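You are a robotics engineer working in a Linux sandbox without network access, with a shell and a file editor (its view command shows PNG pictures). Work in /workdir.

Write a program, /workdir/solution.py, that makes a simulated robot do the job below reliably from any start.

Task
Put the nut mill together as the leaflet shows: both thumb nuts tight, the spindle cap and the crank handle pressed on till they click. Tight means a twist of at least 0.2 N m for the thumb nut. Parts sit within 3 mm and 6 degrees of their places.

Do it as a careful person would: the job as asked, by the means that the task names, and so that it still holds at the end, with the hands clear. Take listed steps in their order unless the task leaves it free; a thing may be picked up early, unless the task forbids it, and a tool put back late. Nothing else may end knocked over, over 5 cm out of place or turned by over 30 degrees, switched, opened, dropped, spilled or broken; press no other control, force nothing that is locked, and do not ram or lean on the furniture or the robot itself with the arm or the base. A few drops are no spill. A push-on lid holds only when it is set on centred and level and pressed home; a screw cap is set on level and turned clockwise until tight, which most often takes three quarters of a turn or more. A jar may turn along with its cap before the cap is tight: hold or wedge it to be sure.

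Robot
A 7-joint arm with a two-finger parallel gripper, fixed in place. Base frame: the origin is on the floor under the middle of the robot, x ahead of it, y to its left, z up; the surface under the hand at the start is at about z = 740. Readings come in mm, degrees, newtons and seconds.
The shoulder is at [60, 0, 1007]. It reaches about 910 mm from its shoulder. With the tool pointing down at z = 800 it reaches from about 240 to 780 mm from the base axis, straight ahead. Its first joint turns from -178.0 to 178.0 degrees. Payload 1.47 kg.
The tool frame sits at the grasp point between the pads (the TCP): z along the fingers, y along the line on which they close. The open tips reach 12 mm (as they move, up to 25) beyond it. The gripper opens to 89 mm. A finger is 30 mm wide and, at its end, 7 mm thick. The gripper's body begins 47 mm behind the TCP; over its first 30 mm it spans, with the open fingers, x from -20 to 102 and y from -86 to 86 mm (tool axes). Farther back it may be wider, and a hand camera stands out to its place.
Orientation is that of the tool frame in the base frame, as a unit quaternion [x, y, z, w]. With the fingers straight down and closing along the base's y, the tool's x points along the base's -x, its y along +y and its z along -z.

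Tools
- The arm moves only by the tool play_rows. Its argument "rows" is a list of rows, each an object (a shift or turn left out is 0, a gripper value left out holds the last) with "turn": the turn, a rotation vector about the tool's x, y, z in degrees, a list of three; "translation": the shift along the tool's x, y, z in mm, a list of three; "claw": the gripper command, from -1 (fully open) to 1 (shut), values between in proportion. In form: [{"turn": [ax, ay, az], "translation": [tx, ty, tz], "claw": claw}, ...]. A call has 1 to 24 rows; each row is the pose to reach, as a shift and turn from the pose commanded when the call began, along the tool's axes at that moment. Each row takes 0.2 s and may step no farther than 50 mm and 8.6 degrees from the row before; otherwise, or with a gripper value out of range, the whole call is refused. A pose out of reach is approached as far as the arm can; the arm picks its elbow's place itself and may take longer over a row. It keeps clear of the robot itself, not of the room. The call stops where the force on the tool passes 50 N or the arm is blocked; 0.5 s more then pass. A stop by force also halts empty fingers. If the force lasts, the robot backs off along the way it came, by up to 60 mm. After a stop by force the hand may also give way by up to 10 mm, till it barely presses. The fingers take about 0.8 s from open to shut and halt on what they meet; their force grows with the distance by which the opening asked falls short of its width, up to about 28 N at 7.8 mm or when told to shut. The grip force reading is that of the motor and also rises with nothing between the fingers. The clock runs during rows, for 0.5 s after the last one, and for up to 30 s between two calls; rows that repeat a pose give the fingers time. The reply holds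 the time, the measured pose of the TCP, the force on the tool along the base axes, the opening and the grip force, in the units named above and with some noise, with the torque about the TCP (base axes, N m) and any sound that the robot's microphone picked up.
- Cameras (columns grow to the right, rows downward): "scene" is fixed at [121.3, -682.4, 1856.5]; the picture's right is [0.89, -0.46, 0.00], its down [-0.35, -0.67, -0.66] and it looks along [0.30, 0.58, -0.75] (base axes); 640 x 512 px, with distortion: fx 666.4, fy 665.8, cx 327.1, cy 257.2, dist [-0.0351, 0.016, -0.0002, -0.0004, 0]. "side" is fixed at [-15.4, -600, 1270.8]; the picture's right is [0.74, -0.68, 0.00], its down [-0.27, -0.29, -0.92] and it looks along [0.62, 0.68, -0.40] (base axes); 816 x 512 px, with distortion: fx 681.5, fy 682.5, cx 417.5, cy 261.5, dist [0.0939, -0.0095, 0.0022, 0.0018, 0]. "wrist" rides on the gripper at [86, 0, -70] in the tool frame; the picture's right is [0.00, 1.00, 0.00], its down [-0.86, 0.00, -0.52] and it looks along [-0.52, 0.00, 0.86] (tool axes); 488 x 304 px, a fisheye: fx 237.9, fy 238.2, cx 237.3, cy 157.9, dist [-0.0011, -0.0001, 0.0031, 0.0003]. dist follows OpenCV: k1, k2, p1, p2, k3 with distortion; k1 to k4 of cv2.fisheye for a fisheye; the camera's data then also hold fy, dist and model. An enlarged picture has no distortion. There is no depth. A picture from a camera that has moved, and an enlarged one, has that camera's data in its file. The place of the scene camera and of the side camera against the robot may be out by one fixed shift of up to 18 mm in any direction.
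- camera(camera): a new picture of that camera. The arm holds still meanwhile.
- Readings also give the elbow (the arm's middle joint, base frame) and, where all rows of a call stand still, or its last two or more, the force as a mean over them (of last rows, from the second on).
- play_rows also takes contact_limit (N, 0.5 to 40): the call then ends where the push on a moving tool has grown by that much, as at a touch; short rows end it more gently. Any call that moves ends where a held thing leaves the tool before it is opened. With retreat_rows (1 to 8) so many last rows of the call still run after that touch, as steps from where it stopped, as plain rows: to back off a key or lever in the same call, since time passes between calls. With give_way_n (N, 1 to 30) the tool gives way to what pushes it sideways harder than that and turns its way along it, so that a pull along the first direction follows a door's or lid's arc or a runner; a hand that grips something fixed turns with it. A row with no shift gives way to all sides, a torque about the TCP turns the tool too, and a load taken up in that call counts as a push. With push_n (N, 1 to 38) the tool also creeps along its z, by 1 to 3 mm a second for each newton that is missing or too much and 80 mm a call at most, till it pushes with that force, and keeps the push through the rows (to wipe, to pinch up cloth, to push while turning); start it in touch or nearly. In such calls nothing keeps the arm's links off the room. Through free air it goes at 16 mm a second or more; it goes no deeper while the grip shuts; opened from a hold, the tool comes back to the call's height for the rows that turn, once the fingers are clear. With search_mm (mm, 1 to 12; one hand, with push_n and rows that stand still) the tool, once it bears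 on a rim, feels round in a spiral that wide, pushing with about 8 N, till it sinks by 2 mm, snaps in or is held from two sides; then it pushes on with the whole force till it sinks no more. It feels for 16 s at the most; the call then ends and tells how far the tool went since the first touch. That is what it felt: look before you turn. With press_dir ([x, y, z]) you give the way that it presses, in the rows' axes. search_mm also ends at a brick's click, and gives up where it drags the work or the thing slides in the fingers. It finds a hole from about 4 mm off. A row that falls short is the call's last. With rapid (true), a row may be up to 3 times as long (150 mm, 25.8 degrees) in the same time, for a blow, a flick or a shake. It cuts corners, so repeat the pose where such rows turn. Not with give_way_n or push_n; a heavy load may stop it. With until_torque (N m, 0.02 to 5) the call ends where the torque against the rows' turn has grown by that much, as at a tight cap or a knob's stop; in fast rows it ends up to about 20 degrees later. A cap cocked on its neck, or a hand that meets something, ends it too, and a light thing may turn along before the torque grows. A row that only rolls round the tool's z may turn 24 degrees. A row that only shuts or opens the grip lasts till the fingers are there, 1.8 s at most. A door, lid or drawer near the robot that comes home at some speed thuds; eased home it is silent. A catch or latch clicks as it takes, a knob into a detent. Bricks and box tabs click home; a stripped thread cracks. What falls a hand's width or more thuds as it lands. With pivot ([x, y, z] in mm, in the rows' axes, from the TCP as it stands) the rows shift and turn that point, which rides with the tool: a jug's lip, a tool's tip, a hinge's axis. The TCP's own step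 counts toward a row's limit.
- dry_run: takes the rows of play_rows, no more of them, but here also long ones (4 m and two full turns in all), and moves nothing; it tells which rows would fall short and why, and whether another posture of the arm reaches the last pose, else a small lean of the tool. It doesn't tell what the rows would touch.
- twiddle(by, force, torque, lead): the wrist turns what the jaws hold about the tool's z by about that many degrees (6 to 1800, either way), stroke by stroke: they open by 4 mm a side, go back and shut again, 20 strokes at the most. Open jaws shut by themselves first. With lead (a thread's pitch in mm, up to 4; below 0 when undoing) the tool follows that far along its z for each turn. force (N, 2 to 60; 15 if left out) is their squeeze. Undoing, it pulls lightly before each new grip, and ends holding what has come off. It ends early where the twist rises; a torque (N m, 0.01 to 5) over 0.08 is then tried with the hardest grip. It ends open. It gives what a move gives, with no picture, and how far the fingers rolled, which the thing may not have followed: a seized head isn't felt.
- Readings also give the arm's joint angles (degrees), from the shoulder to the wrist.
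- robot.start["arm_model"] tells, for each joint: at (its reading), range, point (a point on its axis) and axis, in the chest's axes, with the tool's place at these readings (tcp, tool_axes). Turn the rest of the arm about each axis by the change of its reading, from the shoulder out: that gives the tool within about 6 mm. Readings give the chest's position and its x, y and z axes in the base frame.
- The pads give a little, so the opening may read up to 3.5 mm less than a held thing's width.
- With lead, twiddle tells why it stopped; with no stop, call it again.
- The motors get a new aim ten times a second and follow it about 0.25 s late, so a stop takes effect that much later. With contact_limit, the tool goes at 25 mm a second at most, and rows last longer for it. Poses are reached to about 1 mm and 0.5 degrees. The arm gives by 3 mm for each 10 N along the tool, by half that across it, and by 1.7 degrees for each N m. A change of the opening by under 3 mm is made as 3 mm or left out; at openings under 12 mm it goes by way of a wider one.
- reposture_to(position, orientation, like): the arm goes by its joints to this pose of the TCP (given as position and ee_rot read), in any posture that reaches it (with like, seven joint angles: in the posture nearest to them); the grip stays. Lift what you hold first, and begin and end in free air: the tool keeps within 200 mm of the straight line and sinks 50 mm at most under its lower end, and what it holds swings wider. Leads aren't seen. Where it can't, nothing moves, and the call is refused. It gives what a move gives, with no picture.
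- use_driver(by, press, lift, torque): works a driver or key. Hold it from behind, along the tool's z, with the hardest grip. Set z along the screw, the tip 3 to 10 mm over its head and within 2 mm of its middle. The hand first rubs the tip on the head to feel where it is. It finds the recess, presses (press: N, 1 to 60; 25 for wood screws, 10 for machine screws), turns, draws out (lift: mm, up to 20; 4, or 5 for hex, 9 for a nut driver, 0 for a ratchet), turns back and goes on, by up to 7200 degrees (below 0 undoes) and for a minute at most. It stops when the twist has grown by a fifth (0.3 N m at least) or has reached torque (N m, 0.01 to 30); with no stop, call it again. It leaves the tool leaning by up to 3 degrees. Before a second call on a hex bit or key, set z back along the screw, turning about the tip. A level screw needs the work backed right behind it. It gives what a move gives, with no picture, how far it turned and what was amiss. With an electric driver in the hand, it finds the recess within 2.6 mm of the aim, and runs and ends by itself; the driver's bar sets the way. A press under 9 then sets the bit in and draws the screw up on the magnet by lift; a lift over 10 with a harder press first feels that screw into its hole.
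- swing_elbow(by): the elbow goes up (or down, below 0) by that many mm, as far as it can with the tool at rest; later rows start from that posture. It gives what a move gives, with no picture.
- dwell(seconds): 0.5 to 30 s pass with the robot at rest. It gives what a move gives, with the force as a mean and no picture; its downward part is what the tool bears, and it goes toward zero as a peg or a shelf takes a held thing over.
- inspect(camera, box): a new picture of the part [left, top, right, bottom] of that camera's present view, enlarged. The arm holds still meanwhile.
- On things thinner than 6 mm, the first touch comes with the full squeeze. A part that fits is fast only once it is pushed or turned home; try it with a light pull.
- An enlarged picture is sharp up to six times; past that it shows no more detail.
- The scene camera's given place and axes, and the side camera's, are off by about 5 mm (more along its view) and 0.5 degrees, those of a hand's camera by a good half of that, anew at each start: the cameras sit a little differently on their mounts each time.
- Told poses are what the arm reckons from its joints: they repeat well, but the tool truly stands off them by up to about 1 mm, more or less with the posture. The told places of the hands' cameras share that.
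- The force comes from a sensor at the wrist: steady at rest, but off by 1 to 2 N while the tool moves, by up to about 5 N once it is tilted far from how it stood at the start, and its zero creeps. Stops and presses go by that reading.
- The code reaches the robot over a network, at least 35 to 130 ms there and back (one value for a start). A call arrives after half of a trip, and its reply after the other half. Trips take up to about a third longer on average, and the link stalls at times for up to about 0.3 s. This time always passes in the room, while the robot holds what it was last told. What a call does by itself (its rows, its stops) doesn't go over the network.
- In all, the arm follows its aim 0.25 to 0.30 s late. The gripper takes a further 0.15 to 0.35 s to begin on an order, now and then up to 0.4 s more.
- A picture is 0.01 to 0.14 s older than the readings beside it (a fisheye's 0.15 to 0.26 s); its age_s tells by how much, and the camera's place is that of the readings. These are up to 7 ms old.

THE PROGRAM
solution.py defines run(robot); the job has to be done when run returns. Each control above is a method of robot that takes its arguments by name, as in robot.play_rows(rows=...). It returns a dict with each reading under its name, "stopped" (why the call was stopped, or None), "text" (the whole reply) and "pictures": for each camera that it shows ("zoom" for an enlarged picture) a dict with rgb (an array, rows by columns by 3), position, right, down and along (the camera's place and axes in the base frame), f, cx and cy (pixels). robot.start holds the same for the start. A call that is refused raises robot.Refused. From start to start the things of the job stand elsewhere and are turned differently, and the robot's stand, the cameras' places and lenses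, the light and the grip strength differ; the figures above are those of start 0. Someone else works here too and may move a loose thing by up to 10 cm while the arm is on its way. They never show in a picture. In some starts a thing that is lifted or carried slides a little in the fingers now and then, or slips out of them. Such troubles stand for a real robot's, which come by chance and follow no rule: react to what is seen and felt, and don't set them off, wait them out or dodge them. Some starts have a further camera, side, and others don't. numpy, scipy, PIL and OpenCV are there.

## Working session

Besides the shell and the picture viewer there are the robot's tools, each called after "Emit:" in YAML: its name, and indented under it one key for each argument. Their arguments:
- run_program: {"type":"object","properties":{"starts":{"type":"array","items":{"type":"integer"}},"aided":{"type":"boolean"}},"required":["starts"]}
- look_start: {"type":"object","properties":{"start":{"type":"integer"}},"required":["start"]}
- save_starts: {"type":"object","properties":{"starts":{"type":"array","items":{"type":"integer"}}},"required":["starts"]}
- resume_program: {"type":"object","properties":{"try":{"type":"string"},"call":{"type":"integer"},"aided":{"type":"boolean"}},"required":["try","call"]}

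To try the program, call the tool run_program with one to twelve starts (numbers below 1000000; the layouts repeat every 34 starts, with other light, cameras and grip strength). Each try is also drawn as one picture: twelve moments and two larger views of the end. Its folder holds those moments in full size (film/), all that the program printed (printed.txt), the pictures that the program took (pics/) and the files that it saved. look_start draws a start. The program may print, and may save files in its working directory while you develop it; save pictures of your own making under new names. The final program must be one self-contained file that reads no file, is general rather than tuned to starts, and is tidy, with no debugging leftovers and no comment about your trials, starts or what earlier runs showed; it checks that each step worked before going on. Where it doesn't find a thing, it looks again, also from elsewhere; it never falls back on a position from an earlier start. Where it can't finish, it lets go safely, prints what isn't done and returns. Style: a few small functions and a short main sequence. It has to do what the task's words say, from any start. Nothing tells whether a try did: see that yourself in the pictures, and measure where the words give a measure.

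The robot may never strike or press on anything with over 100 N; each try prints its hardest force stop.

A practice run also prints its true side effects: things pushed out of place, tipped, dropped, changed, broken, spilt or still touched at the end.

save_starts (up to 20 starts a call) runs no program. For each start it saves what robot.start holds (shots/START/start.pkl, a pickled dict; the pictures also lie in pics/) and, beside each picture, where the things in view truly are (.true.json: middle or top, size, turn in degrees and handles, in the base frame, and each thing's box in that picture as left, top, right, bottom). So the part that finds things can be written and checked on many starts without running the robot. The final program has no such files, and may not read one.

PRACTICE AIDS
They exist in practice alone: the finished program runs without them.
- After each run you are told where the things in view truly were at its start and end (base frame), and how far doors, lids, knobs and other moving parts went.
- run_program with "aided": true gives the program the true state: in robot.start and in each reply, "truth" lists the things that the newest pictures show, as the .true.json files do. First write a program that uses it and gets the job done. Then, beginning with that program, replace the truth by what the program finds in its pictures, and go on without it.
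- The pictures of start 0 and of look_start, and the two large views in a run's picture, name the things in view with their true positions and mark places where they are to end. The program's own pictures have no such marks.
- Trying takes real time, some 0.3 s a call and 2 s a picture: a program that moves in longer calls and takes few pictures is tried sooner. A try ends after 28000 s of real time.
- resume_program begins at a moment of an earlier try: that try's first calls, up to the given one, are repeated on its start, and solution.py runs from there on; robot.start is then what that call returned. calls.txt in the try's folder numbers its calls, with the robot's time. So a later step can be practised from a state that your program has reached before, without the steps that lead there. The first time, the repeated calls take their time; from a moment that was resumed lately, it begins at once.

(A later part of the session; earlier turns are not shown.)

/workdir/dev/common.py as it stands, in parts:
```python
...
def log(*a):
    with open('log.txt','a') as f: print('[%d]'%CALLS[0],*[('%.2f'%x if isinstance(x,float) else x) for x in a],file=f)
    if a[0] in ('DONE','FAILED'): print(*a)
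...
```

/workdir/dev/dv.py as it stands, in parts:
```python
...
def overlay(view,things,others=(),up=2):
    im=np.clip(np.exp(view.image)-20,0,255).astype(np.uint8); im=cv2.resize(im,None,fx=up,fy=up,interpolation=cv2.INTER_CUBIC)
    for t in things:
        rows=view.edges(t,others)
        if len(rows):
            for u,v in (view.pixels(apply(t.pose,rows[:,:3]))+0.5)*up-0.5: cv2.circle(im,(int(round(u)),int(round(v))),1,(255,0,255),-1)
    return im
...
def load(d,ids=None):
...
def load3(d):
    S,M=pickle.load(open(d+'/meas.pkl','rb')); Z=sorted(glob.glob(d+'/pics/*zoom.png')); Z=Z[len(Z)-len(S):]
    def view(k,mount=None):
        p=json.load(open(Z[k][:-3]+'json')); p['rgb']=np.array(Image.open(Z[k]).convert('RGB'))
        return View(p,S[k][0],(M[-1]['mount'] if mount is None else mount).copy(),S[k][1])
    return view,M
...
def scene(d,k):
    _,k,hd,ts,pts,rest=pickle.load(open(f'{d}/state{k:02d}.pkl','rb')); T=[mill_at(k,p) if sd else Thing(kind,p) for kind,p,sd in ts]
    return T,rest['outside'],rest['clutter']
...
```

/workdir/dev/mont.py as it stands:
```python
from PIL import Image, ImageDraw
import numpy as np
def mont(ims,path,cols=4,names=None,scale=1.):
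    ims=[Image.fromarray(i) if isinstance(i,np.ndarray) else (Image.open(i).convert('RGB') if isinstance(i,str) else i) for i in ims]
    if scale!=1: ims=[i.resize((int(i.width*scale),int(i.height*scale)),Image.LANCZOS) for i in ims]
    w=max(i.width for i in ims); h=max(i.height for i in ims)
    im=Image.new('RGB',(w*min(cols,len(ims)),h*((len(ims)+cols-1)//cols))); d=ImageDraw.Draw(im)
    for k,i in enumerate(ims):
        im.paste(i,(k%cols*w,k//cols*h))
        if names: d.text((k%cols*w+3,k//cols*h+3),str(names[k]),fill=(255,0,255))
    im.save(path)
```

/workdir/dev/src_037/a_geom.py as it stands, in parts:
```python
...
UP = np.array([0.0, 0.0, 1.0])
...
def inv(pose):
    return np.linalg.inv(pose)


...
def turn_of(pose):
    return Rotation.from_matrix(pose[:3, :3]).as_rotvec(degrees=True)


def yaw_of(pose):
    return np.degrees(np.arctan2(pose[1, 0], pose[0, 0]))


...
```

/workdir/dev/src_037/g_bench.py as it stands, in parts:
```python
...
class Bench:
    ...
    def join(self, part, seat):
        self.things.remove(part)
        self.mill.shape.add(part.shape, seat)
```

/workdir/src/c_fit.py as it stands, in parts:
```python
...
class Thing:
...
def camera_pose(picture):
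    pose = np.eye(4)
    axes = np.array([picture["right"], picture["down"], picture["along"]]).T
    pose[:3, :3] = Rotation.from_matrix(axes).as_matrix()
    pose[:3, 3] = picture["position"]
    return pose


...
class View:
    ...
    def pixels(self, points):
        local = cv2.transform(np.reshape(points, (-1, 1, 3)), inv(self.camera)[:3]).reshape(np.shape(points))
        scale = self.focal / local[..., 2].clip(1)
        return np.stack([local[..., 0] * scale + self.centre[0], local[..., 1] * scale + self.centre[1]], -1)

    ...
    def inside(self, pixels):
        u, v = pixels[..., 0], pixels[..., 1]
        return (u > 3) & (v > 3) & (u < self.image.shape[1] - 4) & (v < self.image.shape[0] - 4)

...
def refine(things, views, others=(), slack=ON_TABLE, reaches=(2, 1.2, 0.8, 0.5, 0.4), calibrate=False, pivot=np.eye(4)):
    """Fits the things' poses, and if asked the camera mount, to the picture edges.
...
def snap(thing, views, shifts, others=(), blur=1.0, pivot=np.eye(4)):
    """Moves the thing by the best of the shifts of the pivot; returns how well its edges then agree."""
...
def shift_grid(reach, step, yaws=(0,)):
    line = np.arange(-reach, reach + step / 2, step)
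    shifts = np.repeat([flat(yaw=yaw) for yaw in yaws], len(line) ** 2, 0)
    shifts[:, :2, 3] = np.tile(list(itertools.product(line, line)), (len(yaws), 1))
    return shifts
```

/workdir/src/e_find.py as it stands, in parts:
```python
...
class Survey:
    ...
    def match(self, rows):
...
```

```bash
cd /workdir; grep -v "there?" runs/038_start216/log.txt | cut -c1-175 | sed -n '1,150p'
```

```text
[50] find base | 0.41 0.02 [568. 128.] up | 0.20 0.00 [737. 352.] up | -0.04 0.22 [579. 513.] up | -0.14 0.29 [665. 614.] up
[60] base ways [0.49 0.39]
[60] leaflet 0.48 [820.07 289.   740.  ] -90.00
[60] find cup | 0.64 0.00 [548. 292.] up | 0.33 0.00 [559. 294.] up | 0.28 0.06 [553. 272.] up | 0.00 0.25 [690. 626.] up
[60] knob [0.   0.73 0.05] [180.    0.    0.2] [180.     0.     0.05] [0.   0.73 0.2 ]
[60] find deck | 0.66 0.00 [722. 354.] up | 0.38 0.00 [725. 362.] up | 0.37 0.00 [722. 342.] up | 0.09 0.24 [678. 504.] up
[60] find hopper | 0.69 0.00 [761. -53.] up | 0.40 0.00 [764. -60.] up | 0.25 0.04 [754. -46.] up | -0.26 0.51 [684. 500.] up
[60] find bridge | 0.56 0.00 [712.  71.] up | 0.07 0.27 [518. 526.] up | 0.02 0.31 [519. 513.] up
[60] find red ring | 0.67 0.00 [ 828. -144.] up | 0.05 0.41 [545. 648.] up | 0.05 0.36 [788. 224.] up | 0.04 0.43 [547. 590.] up
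[60] find nut | 0.79 0.00 [447. 158.] up | 0.68 0.00 [715. 258.] up | 0.08 0.33 [548. 478.] up | 0.05 0.32 [606. 588.] up
[60] find nut | 0.68 0.00 [715. 258.] up | 0.08 0.33 [548. 478.] up | 0.05 0.32 [606. 588.] up | 0.04 0.34 [605. 480.] up
[60] find collar | 0.75 0.00 [427.  35.] up | 0.08 0.39 [ 513. -105.] up | 0.04 0.43 [627.   6.] up | 0.03 0.32 [467. -56.] up
[60] find burr ring | 0.51 0.00 [ 585. -132.] up | 0.34 0.02 [680. 491.] up | 0.28 0.00 [547. 474.] up | 0.26 0.19 [782. 223.] up
[60] find spindle | 0.51 0.00 [784. 226.] up | 0.22 0.04 [680. 502.] up | 0.20 0.00 [624.   5.] up | 0.12 0.19 [549. 480.] up
[60] find sleeve | 0.67 0.00 [721. 170.] up | 0.64 0.00 [765.  69.] up | 0.05 0.22 [701. 695.] up | -0.04 0.27 [663. 640.] up
[60] find sleeve | 0.64 0.00 [765.  69.] up | 0.05 0.22 [701. 695.] up | -0.04 0.27 [663. 640.] up | -0.04 0.19 [527. 700.] up
[60] find auger | 0.61 0.00 [424. 107.] up | 0.25 0.04 [ 917. -360.] up | 0.22 0.00 [680. 487.] up | 0.19 0.07 [671. 660.] up
[60] find crank | 0.49 0.00 [490. -81.] up | 0.30 0.00 [491. -83.] up
[60] find handle | 0.48 0.00 [785. 128.] up | 0.46 0.00 [548. 584.] up | 0.44 0.00 [544. 636.] up | 0.44 0.00 [606. 587.] up
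[60] find cap | 0.63 0.00 [627.   5.] up | 0.29 0.16 [549. 530.] up | 0.23 0.23 [548. 475.] up | 0.22 0.19 [603. 481.] up
[60] mount [ 80.26  -0.83 -66.57] [-24.32 -24.09  87.59]
[60] === step 99 t 64.40
[60] === step 0 t 64.40
[60] plan cup 2.63 [  30.06  571.37  801.49 -112.71    0.  ] [  7.82 584.36 813.49  10.36   0.  ]
[63]    see cup 0.68 0.47 d [1.03 1.   0.  ] turn [ 0.   -0.   -0.72] 
[63]    see cup 0.68 0.50 d [0.96 0.91 0.  ] turn [ 0.   -0.   -0.79] 
[65]    see cup 0.60 0.63 d [-3.37 -0.12  0.  ] turn [-0.   -0.    0.59] 
[68]       feel False left [-0.38 -0.05  0.11] f [-0.14  0.04  0.15] 20.50
[69]    see cup 0.54 0.58 d [-1.12 -0.66 -0.  ] turn [0.   0.   0.06] 
[70]    grasped 4.80 [-0.16  0.06  0.15]
[73]    see cup 0.63 0.69 d [ 0.35  0.02 -0.21] turn [-0.01  0.19 -0.62] 
[73]    see cup 0.56 0.64 d [ 0.01  0.29 -4.14] turn [-0.28 -0.17  0.14] 
[74]    see base 0.57 0.77 d [ 0.76  0.74 -0.  ] turn [ 0.   -0.   -0.02] 
[74]    see base 0.58 0.76 d [ 0.72  0.62 -0.  ] turn [-0.   -0.   -0.13] 
[76]    see base 0.59 0.82 d [-1.54 -1.64 -0.01] turn [ 0.   -0.   -0.47] 
[76]    see base 0.59 0.84 d [-1.63 -1.84 -0.01] turn [-0.   -0.   -0.42] 
[77]    see cup 0.57 0.68 d [-0.21  0.14  0.37] turn [-0.1   0.08  0.2 ] 
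[77]    see cup 0.56 0.68 d [-0.32  0.23  0.53] turn [-0.1   0.11  0.31] 
[80]       feel True left [0.6  0.37 5.52] f [-0.27 -0.01  0.6 ] 4.80
[82]       feel True left [0.4  0.07 5.62] f [-0.4   0.24  1.08] 4.80
[82]    lowered to 53.47
[84]       feel False left [-0.4   0.5  -0.53] f [-0.44 -0.06 -0.87] 4.80
[86]    see base 0.56 0.82 d [ 0.14  0.24 -0.  ] turn [ 0.   -0.    0.16] 
[86]    see base 0.56 0.83 d [ 0.15  0.28 -0.  ] turn [ 0.   -0.    0.15] 
[87]    see cup 0.60 0.72 d [ 0.02 -0.12 -0.2 ] turn [ 0.02  0.05 -0.06] 
[87]    see cup 0.54 0.63 d [-0.38  0.26  0.34] turn [-0.06  0.12  0.37] 
[90]       feel True left [-0.54 -0.39  6.  ] f [-0.23 -0.09  0.29] 4.80
[92]       feel True left [ 0.26 -0.39  5.9 ] f [-0.39 -0.51  0.11] 4.80
[92]    lowered to 53.96
[94]       feel False left [-0.5  -0.1  -0.34] f [-0.02  0.32 -0.81] 4.80
[96]    see base 0.58 0.79 d [-0.31 -0.06 -0.  ] turn [-0.   -0.    0.05] 
[96]    see base 0.58 0.81 d [-0.32 -0.08 -0.  ] turn [-0.   -0.    0.06] 
[97]    see cup 0.58 0.74 d [-0.12  0.12  0.13] turn [-0.05  0.05  0.11] 
[97]    see cup 0.57 0.72 d [-0.2   0.2   0.26] turn [-0.07  0.06  0.2 ] 
[100]       feel True left [-0.69  0.2   5.9 ] f [-0.33  0.21  0.64] 4.80
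[102]       feel True left [-0.39  0.1   6.  ] f [-1.26 -0.25  1.1 ] 4.80
[102]    lowered to 53.93
[104]       feel False left [-0.5   0.1  -0.57] f [-0.39 -0.34 -1.1 ] 4.80
[106]    see base 0.56 0.81 d [ 0.1  -0.42 -0.  ] turn [-0.   -0.    0.01] 
[106]    see base 0.56 0.81 d [ 0.11 -0.36 -0.  ] turn [ 0. -0. -0.] 
[107]    see cup 0.57 0.74 d [-0.1   0.13  0.04] turn [-0.07  0.03  0.1 ] 
[107]    see cup 0.57 0.71 d [-0.15  0.17  0.08] turn [-0.08  0.04  0.14] 
[110]       feel True left [0.17 0.27 5.33] f [-0.78 -0.39  0.39] 4.80
[112]       feel True left [0.47 0.27 5.53] f [-0.53 -0.15  0.57] 4.80
[112]    lowered to 53.39
[114]       feel False left [-0.2  -1.   -0.21] f [-0.16 -0.06 -1.  ] 4.80
[116]    see base 0.57 0.82 d [-0.14  0.76 -0.  ] turn [ 0. -0. -0.] 
[116]    see base 0.57 0.82 d [-0.14  0.76 -0.  ] turn [ 0. -0.  0.] 
[117]    see cup 0.56 0.70 d [ 0.06 -0.12 -0.15] turn [-0.02  0.02 -0.09] 
[117]    see cup 0.52 0.64 d [-0.36  0.29  0.32] turn [-0.09  0.11  0.35] 
[120]       feel True left [-0.3  -0.05  5.88] f [-0.46  0.02  0.5 ] 4.80
[122]       feel True left [ 0.1  -0.05  5.78] f [-0.8  -0.33  0.62] 4.80
[122]    lowered to 53.84
[124]       feel False left [-0.7  -0.   -0.36] f [-0.31 -0.18 -1.07] 4.80
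[126]    see base 0.59 0.83 d [ 0.4  -0.26  0.  ] turn [ 0.   -0.   -0.16] 
[126]    see base 0.59 0.84 d [ 0.39 -0.28  0.  ] turn [ 0.   -0.   -0.16] 
[127]    see cup 0.59 0.74 d [0.08 0.05 0.12] turn [-0.05 -0.03 -0.07] 
[127]    see cup 0.58 0.74 d [-0.01  0.14  0.23] turn [-0.08 -0.01  0.01] 
[130]       feel True left [0.08 0.01 5.61] f [-0.17 -0.23  0.01] 4.80
[132]       feel True left [-0.02 -0.09  5.61] f [-0.51 -0.52  0.54] 4.80
[132]    lowered to 53.56
[134]       feel False left [ 0.    0.4  -0.74] f [-0.62 -0.47 -0.93] 4.80
[134] MISHAP the cup does not go in True hand at [  0.9  -47.84 136.6 ]
[137]    see cup 0.57 0.62 d [-0.19 -0.3  -0.49] turn [-0.16  0.01  0.24] 
[137]    see cup 0.61 0.69 d [ 0.15 -0.78 -3.59] turn [ 0.08  0.03 -0.16] 
[138]       > ['stopped in row 9: the held thing left the tool; the commanded pose is now the measured one'] [ 0.    0.22 -0.63] 0.00
[153] find cup | 0.70 0.00 [551. 280.] up | 0.68 0.00 [551. 280.] 106 | 0.40 0.00 [536. 290.] up | 0.36 0.00 [561. 282.] up
[153] knob [0.   0.78 0.01] [180.     0.     0.25] [180.     0.     0.01] [0.   0.78 0.25]
[157] find cup | 0.74 0.00 [552. 281.] 105 | 0.67 0.00 [537. 280.] up | 0.40 0.00 [559. 282.] up | 0.39 0.00 [543. 281.] 11
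[157] knob [180.     0.     0.05] [0.   0.79 0.27] [0.   0.79 0.05] [180.     0.     0.27]
[157] plan cup 2.58 [  28.18  570.64  801.49 -103.18   -0.  ] [  7.87 583.29 813.49   9.9    0.  ]
[159]    see cup 0.66 0.48 d [-1.47  2.12  0.  ] turn [ 0.   -0.   -0.31] 
[159]    see cup 0.66 0.51 d [-1.69  2.87  0.  ] turn [-0.   -0.    0.33] 
[161]    see cup 0.59 0.62 d [-3.17 -0.6  -0.  ] turn [-0.  -0.   0.8] 
[164]       feel False left [0.15 0.   0.31] f [-0.22 -0.16 -0.36] 20.00
[165]    see cup 0.57 0.59 d [-1.   -0.18 -0.  ] turn [ 0.    0.   -0.07] 
[166]    grasped 4.80 [-0.24 -0.13 -0.37]
[169]    see cup 0.47 0.53 d [ 0.55 -0.58  0.81] turn [-0.02 -0.03 -0.69] 
[169]    see cup 0.68 0.75 d [ 0.69 -0.04  8.51] turn [ 0.03 -0.16 -0.74] 
[170]    see base 0.57 0.73 d [ 1.06 -0.17  0.  ] turn [-0.   -0.   -0.05] 
[170]    see base 0.58 0.73 d [ 0.82 -1.11 -0.  ] turn [ 0.   -0.   -0.04] 
[172]    see base 0.57 0.81 d [-1.37  0.29  0.  ] turn [ 0.   -0.    0.34] 
[172]    see base 0.59 0.82 d [-1.4   0.24  0.  ] turn [ 0.   -0.    0.33] 
[173]    see cup 0.62 0.72 d [ 0.26  0.04 -0.22] turn [-0.07 -0.23 -0.11] 
[173]    see cup 0.60 0.63 d [ 0.42 -0.06 -2.1 ] turn [ 0.48  0.2  -0.66] 
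[176]       feel False left [ 0.12 -0.25  0.54] f [-0.31 -0.45 -0.67] 5.20
[178]       feel False left [-1.18 -0.95  0.94] f [-5.79 -2.23  2.58] 5.20
[180]       feel True left [-0.98 -1.35  2.54] f [-4.51 -2.41  1.97] 4.80
[182]       feel True left [-0.98 -1.15  2.64] f [-3.29 -1.4   0.08] 4.80
[182]    lowered to 1.04
[185]       feel False left [1.07 0.67 0.31] f [-0.37 -0.32 -0.49] 20.00
[186]    cup home 5.20 [ 0.23 -1.9  -0.22]
[189]    see cup 0.65 0.68 d [-2.04  1.64  0.15] turn [ 0.09 -0.05 -0.01] 
[189]    see cup 0.68 0.73 d [-0.03  0.02 -5.2 ] turn [ 0.02 -0.    0.3 ] 
[189] SEAT cup 0.65 [-2.04 -1.64 -0.15] -0.00 
[190] === step 1 t 281.40
[190] regrip deck 5.17 [ 26.15 804.11 773.75   0.41  15.  ] [ 26.11 673.02 773.75   3.89  15.  ]
[192]    see deck 0.68 0.55 d [-1.19  2.32 -0.31] turn [ 0.    0.   -0.18] 
[192]    see deck 0.69 0.49 d [-1.02  1.56 -0.27] turn [-0.   0.  -0.1] 
[194]    see deck 0.56 0.52 d [-2.23 -2.97 -0.59] turn [-0.   -0.   -0.01] 
[197]       feel False left [0.85 1.52 0.85] f [-0.43 -0.45 -0.09] 65.20
[198]    see deck 0.57 0.57 d [-0.04  0.19 -0.01] turn [-0.   -0.   -0.08] 
[199]    grasped 53.50 [ 0.12 -0.93  0.26]
[200]       > ['stopped in row 7: the held thing left the tool; the commanded pose is now the measured one'] [-0.7  0.  -0.5] 0.00
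[200] MISHAP the part has slipped out of the fingers False hand at [219.27 168.57 129.8 ]
[215] find deck | 0.74 0.00 [720. 355.] up | 0.42 0.00 [719. 346.] up | 0.41 0.00 [721. 366.] up
[215] regrip deck 5.19 [ 26.24 803.15 773.75  -2.24  15.  ] [ 26.11 673.02 773.75   3.89  15.  ]
[217]    see deck 0.73 0.68 d [-1.05 -0.88 -0.28] turn [-0.    0.    0.78] 
[217]    see deck 0.72 0.64 d [-1.24 -0.59 -0.34] turn [-0.    0.    0.67] 
[219]    see deck 0.55 0.52 d [-2.39 -2.12 -0.65] turn [-0.   -0.   -0.35] 
[222]       feel False left [-0.07 -0.22 -0.15] f [-0.41  0.12 -0.21] 66.50
[223]    see deck 0.57 0.59 d [-0.03  0.21 -0.01] turn [-0.   -0.   -0.07] 
[224]    grasped 53.50 [-0.22 -0.39  0.08]
[225]       > ['stopped in row 6: the held thing left the tool; the commanded pose is now the measured one'] [-0.4 -0.4 -0.3] 0.00
[225] MISHAP the part has slipped out of the fingers False hand at [217.01 170.99  98.3 ]
[240] find deck | 0.74 0.00 [719. 357.] up | 0.40 0.00 [721. 366.] up | 0.39 0.00 [718. 346.] up
[240] regrip deck 5.18 [ 26.4  803.14 773.75  -3.4   15.  ] [ 26.11 673.02 773.75   3.89  15.  ]
[242]    see deck 0.71 0.60 d [-0.14 -0.42 -0.04] turn [0.   0.   0.36] 
[242]    see deck 0.71 0.59 d [-0.14 -0.42 -0.04] turn [0.   0.   0.37] 
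[244]    see deck 0.56 0.52 d [-3.54 -1.35 -0.94] turn [ 0.  -0.  -0.1] 
[247]       feel False left [-0.16 -0.06 -0.05] f [-0.29 -0.12 -0.1 ] 65.50
[248]    see deck 0.56 0.55 d [ 0.21 -0.67  0.06] turn [-0.   -0.    0.06] 
[249]    grasped 53.50 [-0.14 -0.8   0.13]
[252]    see deck 0.71 0.81 d [ 0.86 -0.7  -2.9 ] turn [-0.42 -0.1  -0.22] 
[252]    see deck 0.71 0.85 d [ 0.91 -0.67 -3.11] turn [-0.49 -0.01 -0.23] 
[254]    see deck 0.69 0.82 d [ 0.2   0.02 -0.34] turn [-0.41  0.01  0.  ] 
[254]    see deck 0.69 0.82 d [ 0.19  0.02 -0.29] turn [-0.38 -0.01  0.01] 
[256]       feel False left [ 0.27 -0.12 -0.49] f [-0.49 -0.15 -4.01] 53.50
[258]       feel True left [-0.63  0.08  6.61] f [-0.41 -0.46 -2.8 ] 53.20
[260]       feel True left [-0.13 -0.42  6.21] f [-0.65  0.27 -2.15] 52.80
```

```bash
cd /workdir && awk '/=== step 3/,0' runs/038_start221/log.txt | grep -v "there?" | cut -c1-200 | head -60
```

```text
[218] === step 3 t 350.10
[218] plan spindle 3.56 [ 14.86 766.28 878.16   0.14   8.  ] [  8.24 615.88 939.16   0.8    8.  ]
[220]    see spindle 0.59 0.62 d [-0.24  0.46 -0.03] turn [0. 0. 0.] 
[220]    see spindle 0.60 0.55 d [-0.06  0.45 -0.01] turn [0. 0. 0.] 
[222]    see spindle 0.59 0.64 d [-0.08  0.34 -0.01] turn [ 0.  0. -0.] 
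[225]       feel False left [ 0.25 -0.46  0.34] f [ 0.04 -0.45 -0.13] 22.10
[226]    see spindle 0.55 0.64 d [ 0.7  -0.11  0.1 ] turn [ 0.  0. -0.] 
[227]    grasped 9.90 [ 0.01 -0.27 -0.14]
[230]    see spindle 0.52 0.73 d [-0.78 -0.16  2.43] turn [0.33 0.31 0.03] 
[230]    see spindle 0.52 0.71 d [-0.72 -0.17  2.46] turn [0.35 0.28 0.03] 
[231]    see base 0.65 0.81 d [-1.81 -0.18 -0.26] turn [ 0.   -0.   -0.04] 
[231]    see base 0.65 0.80 d [-1.76 -0.2  -0.25] turn [ 0.    0.   -0.08] 
[233]    see base 0.66 0.86 d [ 0.99 -0.34  0.14] turn [ 0.   -0.    0.07] 
[233]    see base 0.66 0.86 d [ 1.01 -0.4   0.15] turn [ 0.   -0.    0.08] 
[234]    see spindle 0.57 0.81 d [-0.69  0.1  -0.23] turn [-0.11  0.35  0.  ] 
[234]    see spindle 0.48 0.70 d [ 0.14  0.1  -1.96] turn [-0.06  0.06  0.  ] 
[237]       feel False left [-0.13 -0.35  0.12] f [ 0.06 -0.37 -1.75] 9.90
[239]       feel False left [-0.03 -0.25 -0.08] f [ 0.01 -0.39 -1.76] 9.90
[241]       feel False left [ 0.17 -0.25  0.12] f [ 0.05 -0.46 -1.75] 9.90
[241]    lowered to -1.38
[244]    see spindle 0.38 0.60 d [0.34 0.58 0.17] turn [0.05 0.02 0.  ] 
[244]    see spindle 0.29 0.47 d [ 0.61  0.15 -3.97] turn [0.14 0.03 0.  ] 
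[244] SEAT spindle 0.38 [ 0.5  -0.47 -0.11] 0.00 
[247]    see spindle 0.34 0.64 d [0.48 0.68 0.38] turn [ 0.02 -0.22 -0.  ] 
[247]    see spindle 0.15 0.39 d [-0.01  0.01 -4.47] turn [-0.  0.  0.] 
[247] SEAT spindle 0.34 [-0.64 -0.53 -0.38] -0.00 
[250]    see spindle 0.35 0.58 d [ 0.21 -0.49  0.19] turn [-0.01  0.01  0.  ] 
[250]    see spindle 0.29 0.53 d [-0.01 -0.12 -4.19] turn [ 0.06 -0.12 -0.  ] 
[250] SEAT spindle 0.35 [-0.53 -0.01 -0.19] -0.00 
[263] find spindle | 0.38 0.00 [851. -25.] 81 | 0.16 0.04 [576. 218.] 84 | 0.12 0.00 [750. 533.] up | 0.07 0.07 [ 687. -101.] -87
[267] find None
[316] find None | 0.34 0.00 [856. -17.] 81 | 0.17 0.03 [ 755. -109.] 74 | 0.11 0.00 [758. -85.] -174 | 0.11 0.00 [703. 199.] -131
[361] find None | 0.36 0.00 [221. -15.] 3 | 0.28 0.00 [231.  72.] 33 | 0.26 0.00 [235.  72.] 39 | 0.26 0.00 [222.  49.] -173
[361] FAILED the spindle cannot be found
```

```bash
cd /workdir && grep -v "there?" runs/038_start216/log.txt | cut -c1-150 | sed -n '150,215p'; for d in runs/03[5-8]_start*; do echo -n "$(basename $d | cut -c10-) "; grep -h " mount " $d/log.txt | cut -d' ' -f3- | tr -s ' ' | cut -d']' -f1 | tr '\n' ';'; done; echo; ls runs/038_start216/pics | head -5; ls runs/038_start216 | grep -v png
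```

```text
[260]       feel True left [-0.13 -0.42  6.21] f [-0.65  0.27 -2.15] 52.80
[262] plan deck 4.21 [ 26.11 672.63 770.64  18.89   0.  ] [ 12.65 576.59 836.64 -39.59   0.  ]
[265]    see base 0.63 0.68 d [ 0.55 -1.22  0.01] turn [ 0.  -0.  -0.1] 
[265]    see base 0.61 0.68 d [ 0.49 -1.27  0.01] turn [ 0.   -0.   -0.09] 
[268]    see deck 0.72 0.67 d [ 2.59  2.83 -0.01] turn [ 0.   -0.   -3.23] 
[268]    see deck 0.72 0.68 d [ 2.72  2.91 -0.01] turn [ 0.   -0.   -3.21] 
[270]    see deck 0.63 0.56 d [-2.62 -1.86 -0.01] turn [ 0.   -0.   -0.14] 
[273]       feel False left [ 0.96 -0.86 -0.14] f [-0.74 -0.37  0.03] 65.50
[274]    see deck 0.55 0.61 d [-0.61 -0.29  0.  ] turn [-0.   -0.    0.01] 
[275]    grasped 54.00 [-0.81 -0.38  0.21]
[276]       > ['stopped in row 6: the held thing left the tool; the commanded pose is now the measured one'] [-0.6  0.   0. ] 0.00
[276] MISHAP the part has slipped out of the fingers False hand at [ 91.15 146.44  96.7 ]
[291] find deck | 0.76 0.00 [608. 296.] up | 0.42 0.00 [608. 286.] up | 0.40 0.00 [609. 306.] up
[291] plan deck 4.20 [ 25.96 676.22 770.64  16.04   0.  ] [ 12.71 577.79 836.64 -39.75   0.  ]
[294]    see base 0.60 0.69 d [0.36 0.21 0.  ] turn [ 0.   -0.    0.04] 
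[294]    see base 0.60 0.69 d [0.36 0.21 0.  ] turn [ 0.   -0.    0.04] 
[297]    see deck 0.72 0.71 d [-0.66 -0.7   0.  ] turn [ 0.   -0.   -0.06] 
[297]    see deck 0.72 0.71 d [-0.66 -0.69  0.  ] turn [ 0.   -0.   -0.06] 
[299]    see deck 0.61 0.55 d [-2.24 -1.55  0.01] turn [-0.  -0.  -0.1] 
[302]       feel False left [0.26 0.16 0.36] f [-0.33 -0.2  -0.1 ] 66.00
[303]    see deck 0.55 0.60 d [-0.17 -0.26  0.  ] turn [-0.   -0.    0.02] 
[304]    grasped 54.00 [-0.22 -1.12  0.11]
[307]    see deck 0.71 0.69 d [ 0.15 -1.06 -2.52] turn [ 0.24 -0.26  0.27] 
[307]    see deck 0.73 0.82 d [ 0.23 -0.79 -3.98] turn [-0.51 -0.19  0.09] 
[308]    see base 0.53 0.77 d [ 0.34  0.12 -0.  ] turn [-0.    0.   -0.13] 
[308]    see base 0.52 0.77 d [ 0.33  0.11 -0.  ] turn [-0.    0.   -0.11] 
[310]    see base 0.64 0.85 d [-0.53 -0.06  0.  ] turn [-0.    0.    0.04] 
[310]    see base 0.67 0.88 d [-0.84 -0.34 -0.  ] turn [ 0.   -0.    0.18] 
[311]    see deck 0.70 0.71 d [ 0.14 -0.18 -0.16] turn [-0.01 -0.08  0.06] 
[311]    see deck 0.71 0.84 d [ 0.22  0.1  -1.63] turn [-0.63  0.   -0.04] 
[311]    foreseen [-0.19  0.51 -0.  ] 0.05
[314]       feel True left [ 0.36 -0.6   8.97] f [-0.54 -0.28 -2.9 ] 54.00
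[316]       feel True left [ 0.26 -0.2   8.97] f [-0.94 -0.18 -2.59] 54.00
[316]    lowered to 106.97
[318]       feel False left [ 0.   -0.3  -0.33] f [-0.5  -0.42 -4.2 ] 54.00
[320]    see base 0.66 0.86 d [0.46 0.45 0.  ] turn [-0.    0.   -0.21] 
[320]    see base 0.66 0.86 d [0.32 0.31 0.  ] turn [ 0.    0.   -0.12] 
[321]    see deck 0.72 0.70 d [ 0.09 -0.02  0.01] turn [-0.01 -0.09 -0.03] 
[321]    see deck 0.70 0.81 d [ 0.19  0.25 -1.61] turn [-0.62 -0.05 -0.13] 
[324]       feel True left [0.45 0.45 8.86] f [-0.98 -0.1  -2.64] 54.00
[326]       feel True left [-0.15  0.15  8.66] f [-1.1  -0.33 -2.5 ] 54.00
[326]    lowered to 106.66
[328]       feel False left [ 0.5   0.2  -0.24] f [-0.5  -0.33 -4.17] 54.00
[330]    see base 0.66 0.87 d [ 0.22 -0.12 -0.  ] turn [-0.   -0.   -0.08] 
[330]    see base 0.67 0.86 d [ 0.23 -0.11 -0.  ] turn [-0.   -0.   -0.09] 
[331]    see deck 0.70 0.72 d [0.1  0.   0.05] turn [-0.05 -0.2   0.03] 
[331]    see deck 0.69 0.79 d [ 0.17  0.19 -1.75] turn [-0.58 -0.14 -0.09] 
[334]       feel True left [0.28 0.11 9.11] f [-0.49 -0.53 -3.11] 54.00
[336]       feel True left [0.28 0.11 9.11] f [-0.63  0.07 -2.68] 54.00
[336]    lowered to 107.11
[338]       feel False left [ 1.1   0.2  -0.39] f [-0.48 -0.56 -4.32] 54.00
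[340]    see base 0.64 0.86 d [ 0.6  -0.13 -0.01] turn [-0.    0.    0.08] 
[340]    see base 0.63 0.83 d [ 0.66 -0.08 -0.01] turn [-0.    0.    0.03] 
[341]    see deck 0.72 0.70 d [ 0.03  0.01 -0.1 ] turn [ 0.01 -0.04 -0.02] 
[341]    see deck 0.68 0.76 d [ 0.12  0.23 -1.83] turn [-0.56 -0.   -0.11] 
[344]       feel True left [ 1.19 -0.2   9.  ] f [-0.53 -0.21 -2.72] 54.00
[346]       feel True left [ 0.69 -0.6   9.2 ] f [-1.03 -0.49 -2.7 ] 54.00
[346]    lowered to 107.20
[348]       feel False left [-0.1  0.2 -0.2] f [-0.48 -0.29 -3.82] 54.00
[350]    see base 0.63 0.84 d [-0.26 -0.03  0.  ] turn [-0.    0.    0.14] 
[350]    see base 0.65 0.85 d [-0.46 -0.25 -0.  ] turn [0.   0.   0.27] 
[351]    see deck 0.70 0.72 d [ 0.06 -0.04  0.1 ] turn [-0.05 -0.15  0.01] 
[351]    see deck 0.66 0.78 d [ 0.13  0.17 -1.8 ] turn [-0.55 -0.11 -0.09] 
[354]       feel True left [0.51 0.48 8.89] f [-0.28 -0.2  -3.1 ] 54.00
[356]       feel True left [0.51 0.38 8.89] f [-0.83 -0.31 -2.92] 54.00
[356]    lowered to 106.89
104 [ 83.68 -1.24 -68.07;133 [ 84.63 -2.5 -70.23;82 [ 84.39 2.5 -67.96;83 [ 84.23 1.72 -64.91;84 [ 82.32 -1.43 -66.04;85 [ 87.81 -1.17 -71.94;88 [ 85.76 -0.91 -72.74;89 [ 85.19 -1.5 -66.41;90 [ 84.96 -1.14 -66.15;94 [ 83.38 2.09 -69.76;96 [ 80.14 -1.92 -64.39;99 [ 87.52 0.19 -71.53;1 [ 84.37 -2.49 -66.11;10 [ 87.31 1.5 -69.4 ;4 [ 88.96 1.42 -72.06;6 [ 84.58 -1.16 -71.6 ;7 [ 90.13 0.34 -71.28;9 [ 86.37 -1.19 -67.76;204 [ 90.04 -2.2 -70.02;205 [ 90.06 -1.72 -70.05;206 [ 86.74 2.22 -68.08;207 [ 88.52 -1.74 -73.73;208 [ 86.54 0.93 -71.05;209 [ 85.32 -0.91 -68.6 ;210 [ 86.2 -3.26 -73.12;211 [ 91.78 1.99 -73.31;212 [ 84.26 -0.9 -69.06;213 [ 89.81 0.28 -75.48;214 [ 87.54 -2.21 -70.41;94 [ 82.5 1.67 -69.69;215 [ 87.34 -2.33 -69.09;216 [ 80.26 -0.83 -66.57;217 [ 90.8 2.36 -71.6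 ;218 [ 85.83 0.76 -73.49;219 [ 88.02 1.77 -73.52;220 [ 85.29 -0.23 -72.04;221 [ 90.92 -0.47 -74.16;222 [ 88.43 2.34 -68.44;223 [ 91.78 -1.79 -72.66;224 [ 82.67 -1.16 -67.59;225 [ 84.9 0.42 -68.79;226 [ 86.4 -1.71 -70.86;
000_scene.json
000_scene.png
000_side.json
000_side.png
000_wrist.json
calls.txt
film
finds.pkl
log.txt
meas.pkl
pics
printed.txt
solution.py
state00.pkl
state01.pkl
state99.pkl
```

```bash
cd /workdir && python3 - <<'EOF'
import glob,re,collections,numpy as np
D=collections.defaultdict(list)
for f in sorted(glob.glob('runs/03[0-8]_start*/log.txt')+glob.glob('runs/029_start*/log.txt')):
    for l in open(f):
        m=re.match(r'\[(\d+)\] SEAT ([a-z ]+) (-?[\d.]+) \[(.*?)\]',l)
        if m: D[m[2]].append((float(m[3]),f[5:17].strip('/l'),m[1],float(m[4].split()[2])))
for k,v in D.items():
    v.sort(); print(k,len(v),'med %.2f'%np.median([x[0] for x in v]),' '.join('%.2f(%s:%s z%.0f)'%(x[0],x[1].replace('_start','_'),x[2],x[3]) for x in v[:7]))
EOF
```

```text
cup 70 med 0.81 0.15(029_81:76 z18) 0.19(029_81:83 z18) 0.27(029_81:79 z8) 0.65(035_83:91 z-1) 0.65(038_216:189 z-0) 0.67(038_218:90 z0) 0.69(030_28:89 z0)
deck 57 med 0.66 0.38(034_31:407 z-1) 0.51(035_83:122 z-2) 0.57(030_32:145 z-1) 0.57(034_26:123 z-0) 0.58(029_23:157 z1) 0.58(030_26:120 z-0) 0.58(038_219:122 z-0)
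burr ring 55 med 0.83 0.76(035_82:212 z-0) 0.78(037_209:177 z-0) 0.79(029_21:145 z-0) 0.79(030_27:147 z-0) 0.79(034_56:171 z0) 0.80(030_33:147 z-0) 0.81(029_80:177 z-0)
spindle 57 med 0.61 0.34(038_221:247 z-0) 0.35(038_221:250 z-0) 0.38(038_221:244 z-0) 0.44(035_90:203 z0) 0.52(034_56:199 z-0) 0.58(030_27:174 z-0) 0.58(037_94:176 z-1)
auger 54 med 0.71 0.45(035_90:231 z-0) 0.60(029_21:202 z-0) 0.62(035_99:291 z-1) 0.63(030_28:222 z-1) 0.63(035_88:227 z-1) 0.63(037_204:205 z-1) 0.63(037_212:253 z-1)
sleeve 108 med 0.73 0.38(034_26:237 z-0) 0.45(030_26:230 z0) 0.59(038_215:282 z0) 0.63(030_29:230 z-1) 0.64(029_80:292 z0) 0.64(038_219:260 z0) 0.65(030_28:250 z1)
hopper 53 med 0.87 0.83(029_18:411 z0) 0.83(037_206:312 z-0) 0.84(035_90:361 z1) 0.84(037_204:317 z-0) 0.85(029_21:288 z-0) 0.85(029_80:320 z-0) 0.85(030_30:285 z0)
bridge 53 med 0.79 0.69(038_215:340 z-0) 0.70(030_25:347 z-0) 0.70(030_52:342 z0) 0.71(030_24:367 z-0) 0.72(035_99:405 z-0) 0.72(037_209:348 z-1) 0.73(029_18:441 z-1)
nut 134 med 0.77 -0.03(030_26:466 z0) -0.02(030_26:416 z0) -0.02(030_26:566 z0) -0.01(030_26:516 z-0) 0.00(030_26:411 z0) 0.00(030_26:435 z0) 0.00(030_26:485 z0)
collar 53 med 0.77 0.68(035_90:507 z0) 0.69(037_209:446 z0) 0.70(029_80:445 z0) 0.70(034_31:729 z-2) 0.71(030_25:441 z-0) 0.71(030_26:730 z-0) 0.72(030_24:465 z-0)
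red ring 56 med 0.81 0.20(030_24:511 z0) 0.30(030_24:514 z1) 0.31(030_24:509 z16) 0.77(030_26:758 z-0) 0.77(037_94:442 z-0) 0.78(035_99:528 z-0) 0.78(037_211:441 z-0)
crank 53 med 0.64 0.48(030_52:495 z1) 0.55(029_79:499 z1) 0.56(029_18:601 z0) 0.56(030_25:498 z0) 0.56(030_29:472 z-0) 0.56(037_204:503 z-1) 0.56(037_209:502 z1)
cap 53 med 0.68 0.48(035_90:598 z0) 0.56(030_52:526 z-0) 0.56(038_226:526 z-1) 0.60(038_224:503 z-0) 0.61(030_24:620 z-1) 0.61(037_204:535 z-0) 0.61(037_205:636 z-0)
handle 52 med 0.69 0.43(037_207:548 z0) 0.46(037_94:569 z-1) 0.51(030_24:660 z0) 0.51(037_211:541 z-0) 0.54(037_213:590 z-0) 0.56(035_83:555 z1) 0.56(035_85:653 z0)
```

```bash
cd /workdir && cat > dev/t_x.py <<'EOF'
from dv import *
def log(*a): print(*a)
d=sys.argv[1]
view,M=load3(d)
p=json.load(open(d+'/pics/000_wrist.json'))
S,_=pickle.load(open(d+'/meas.pkl','rb'))
T,_,_=scene(d,99); print('base',T[0].place,yaw_of(T[0].pose))
got=M[0]['mount']; print('got',got[:3,3],turn_of(got))
zs=sorted(glob.glob(d+'/pics/*zoom.png'))
pj=json.load(open(zs[0][:-3]+'json'))
told=inv(S[0][0])@camera_pose(pj); print('told',told[:3,3],turn_of(told))
mount=got.copy()
V=[view(k) for k in range(36)]
for v in V: v.mount=mount
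base=T[0]
ims=[overlay(v,[base],up=1) for v in V[32:36]]
mont(ims,'/tmp/a.png',4)
for v in V[32:36]:
    b=Thing('base',base.pose); s0=snap(b,[v],np.eye(4)[None]); s=snap(b,[v],shift_grid(4,.5,(-1,0,1))); print('%.2f %.2f'%(s0,s),b.place-base.place)
EOF
python3 dev/t_x.py runs/038_start216
```

```text
base [563.62 126.09 740.  ] 18.187018232078646
got [ 80.26  -0.83 -66.57] [-24.32 -24.09  87.59]
told [ 85.47   1.5  -69.75] [-24.36 -24.36  87.62]
0.43 0.56 [ 1.59  1.57 -0.  ]
0.56 0.56 [0. 0. 0.]
0.54 0.60 [-0.64 -1.26  0.  ]
0.55 0.59 [ 1.26 -0.64  0.  ]
```

View /tmp/a.png

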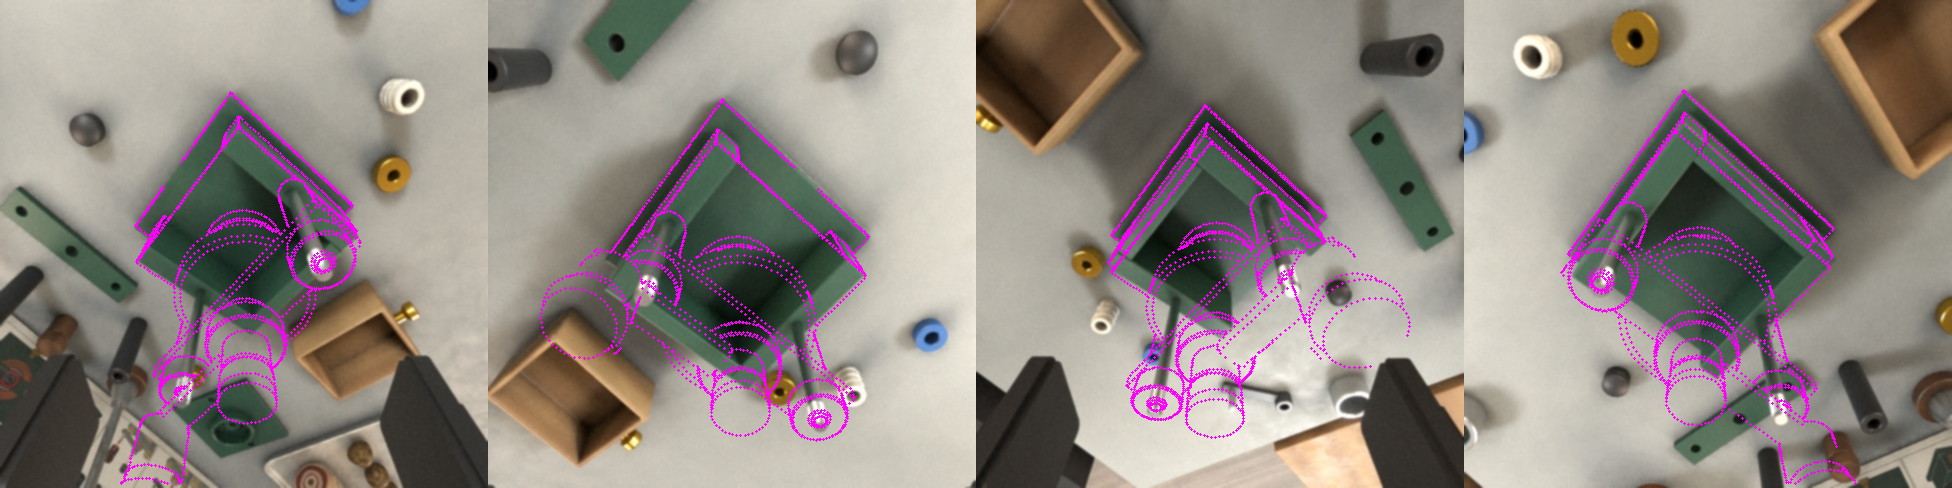

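```bash
cd /workdir && cat > dev/t_x.py <<'EOF'
from dv import *
def log(*a): print(*a)
for d in sys.argv[1:]:
    view,M=load3(d)
    T,_,_=scene(d,0); print(d,'base',T[0].place,yaw_of(T[0].pose))
    got=M[0]['mount']; print('got',got[:3,3],turn_of(got))
    mount=got.copy()
    V=[view(k) for k in range(36)]
    for v in V: v.mount=mount
    base=T[0]
    for v in V[32:36]:
        b=Thing('base',base.pose); s0=snap(b,[v],np.eye(4)[None]); s=snap(b,[v],shift_grid(4,.5,(-1,0,1))); refine([b],[v]); print('  %.2f %.2f'%(s0,s),(b.place-base.place)@v.tool[:3,:3])
    if d==sys.argv[1]: mont([overlay(v,[base],up=2)[100:900,100:900] for v in V[32:36]],'/tmp/a.png',2)
    W=[v for v in V[:32] if v.inside(v.pixels(base.place+15*UP))]
    b=Thing('base',base.pose)
    for it in range(3):
        met=refine([b],V[32:36]+W,reaches=(3,3,2,2,1.2,1.2,.8,.5,.5),calibrate=True); print(' again %.2f'%met,mount[:3,3],turn_of(mount),b.place)
    shots=sorted({m['shot'] for m in M if m['kind']=='base' and m['step']==0})[:4]
    X=[view(k) for k in shots]
    for v in X: v.mount=mount
    for it in range(3):
        met=refine([b],V[32:36]+W+X,reaches=(3,3,2,2,1.2,1.2,.8,.5,.5),calibrate=True); print(' near %.2f'%met,mount[:3,3],turn_of(mount),b.place)
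EOF
python3 dev/t_x.py runs/038_start216 runs/038_start215 runs/035_start96
```

```text
runs/038_start216 base [563.62 126.09 740.  ] 18.187018232078646
got [ 80.26  -0.83 -66.57] [-24.32 -24.09  87.59]
  0.43 0.56 [-1.12 -0.66 -0.  ]
  0.56 0.56 [-0.21 -0.43 -0.  ]
  0.54 0.60 [-1.76  0.16  0.  ]
  0.55 0.59 [-1.1  -0.18  0.  ]
 again 0.79 [ 82.3    0.36 -61.32] [-24.47 -24.67  87.34] [564.19 126.19 740.  ]
 again 0.81 [ 82.85   0.46 -60.44] [-24.56 -24.82  87.32] [564.18 126.27 740.  ]
 again 0.81 [ 82.82   0.49 -60.41] [-24.55 -24.82  87.32] [564.18 126.28 740.  ]
 near 0.75 [ 82.93   0.39 -60.58] [-24.57 -24.81  87.33] [564.19 126.21 740.  ]
 near 0.75 [ 82.93   0.38 -60.58] [-24.57 -24.81  87.33] [564.19 126.21 740.  ]
 near 0.75 [ 82.93   0.39 -60.58] [-24.57 -24.81  87.33] [564.19 126.21 740.  ]
runs/038_start215 base [574.26 161.47 740.  ] 80.04115765566881
got [ 87.34  -2.33 -69.09] [-24.5  -24.22  87.36]
  0.56 0.67 [1.12 0.18 0.  ]
  0.56 0.60 [ 0.07  0.53 -0.  ]
  0.55 0.64 [-0.73 -0.85  0.  ]
  0.54 0.64 [ 0.63 -1.06 -0.  ]
 again 0.85 [ 86.62  -1.87 -68.45] [-24.45 -24.21  87.37] [573.69 160.95 740.  ]
 again 0.85 [ 86.61  -1.88 -68.45] [-24.45 -24.21  87.37] [573.68 160.95 740.  ]
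 again 0.85 [ 86.61  -1.88 -68.46] [-24.45 -24.21  87.37] [573.68 160.95 740.  ]
 near 0.83 [ 86.89  -1.67 -68.47] [-24.46 -24.26  87.37] [573.77 160.98 740.  ]
 near 0.83 [ 86.9   -1.67 -68.47] [-24.46 -24.26  87.37] [573.77 160.98 740.  ]
 near 0.83 [ 86.89  -1.67 -68.47] [-24.46 -24.26  87.37] [573.77 160.98 740.  ]
runs/035_start96 base [565.02 175.77 740.  ] -95.57199512797784
got [ 80.14  -1.92 -64.39] [-24.38 -24.32  87.66]
  0.64 0.66 [0.05 0.5  0.  ]
  0.65 0.66 [-0.4  -0.18 -0.  ]
  0.64 0.67 [-0.84 -0.26  0.  ]
  0.70 0.71 [-0.43  0.3   0.  ]
 again 0.84 [ 79.91  -1.92 -63.46] [-24.33 -24.3   87.68] [565.06 175.9  740.  ]
 again 0.83 [ 79.91  -1.92 -63.46] [-24.33 -24.3   87.68] [565.06 175.9  740.  ]
 again 0.83 [ 79.91  -1.92 -63.46] [-24.33 -24.3   87.68] [565.06 175.9  740.  ]
 near 0.81 [ 79.9   -1.91 -63.43] [-24.33 -24.3   87.67] [565.1  175.93 740.  ]
 near 0.81 [ 79.91  -1.91 -63.43] [-24.33 -24.3   87.67] [565.1  175.93 740.  ]
 near 0.81 [ 79.9   -1.91 -63.43] [-24.33 -24.3   87.67] [565.1  175.93 740.  ]
```

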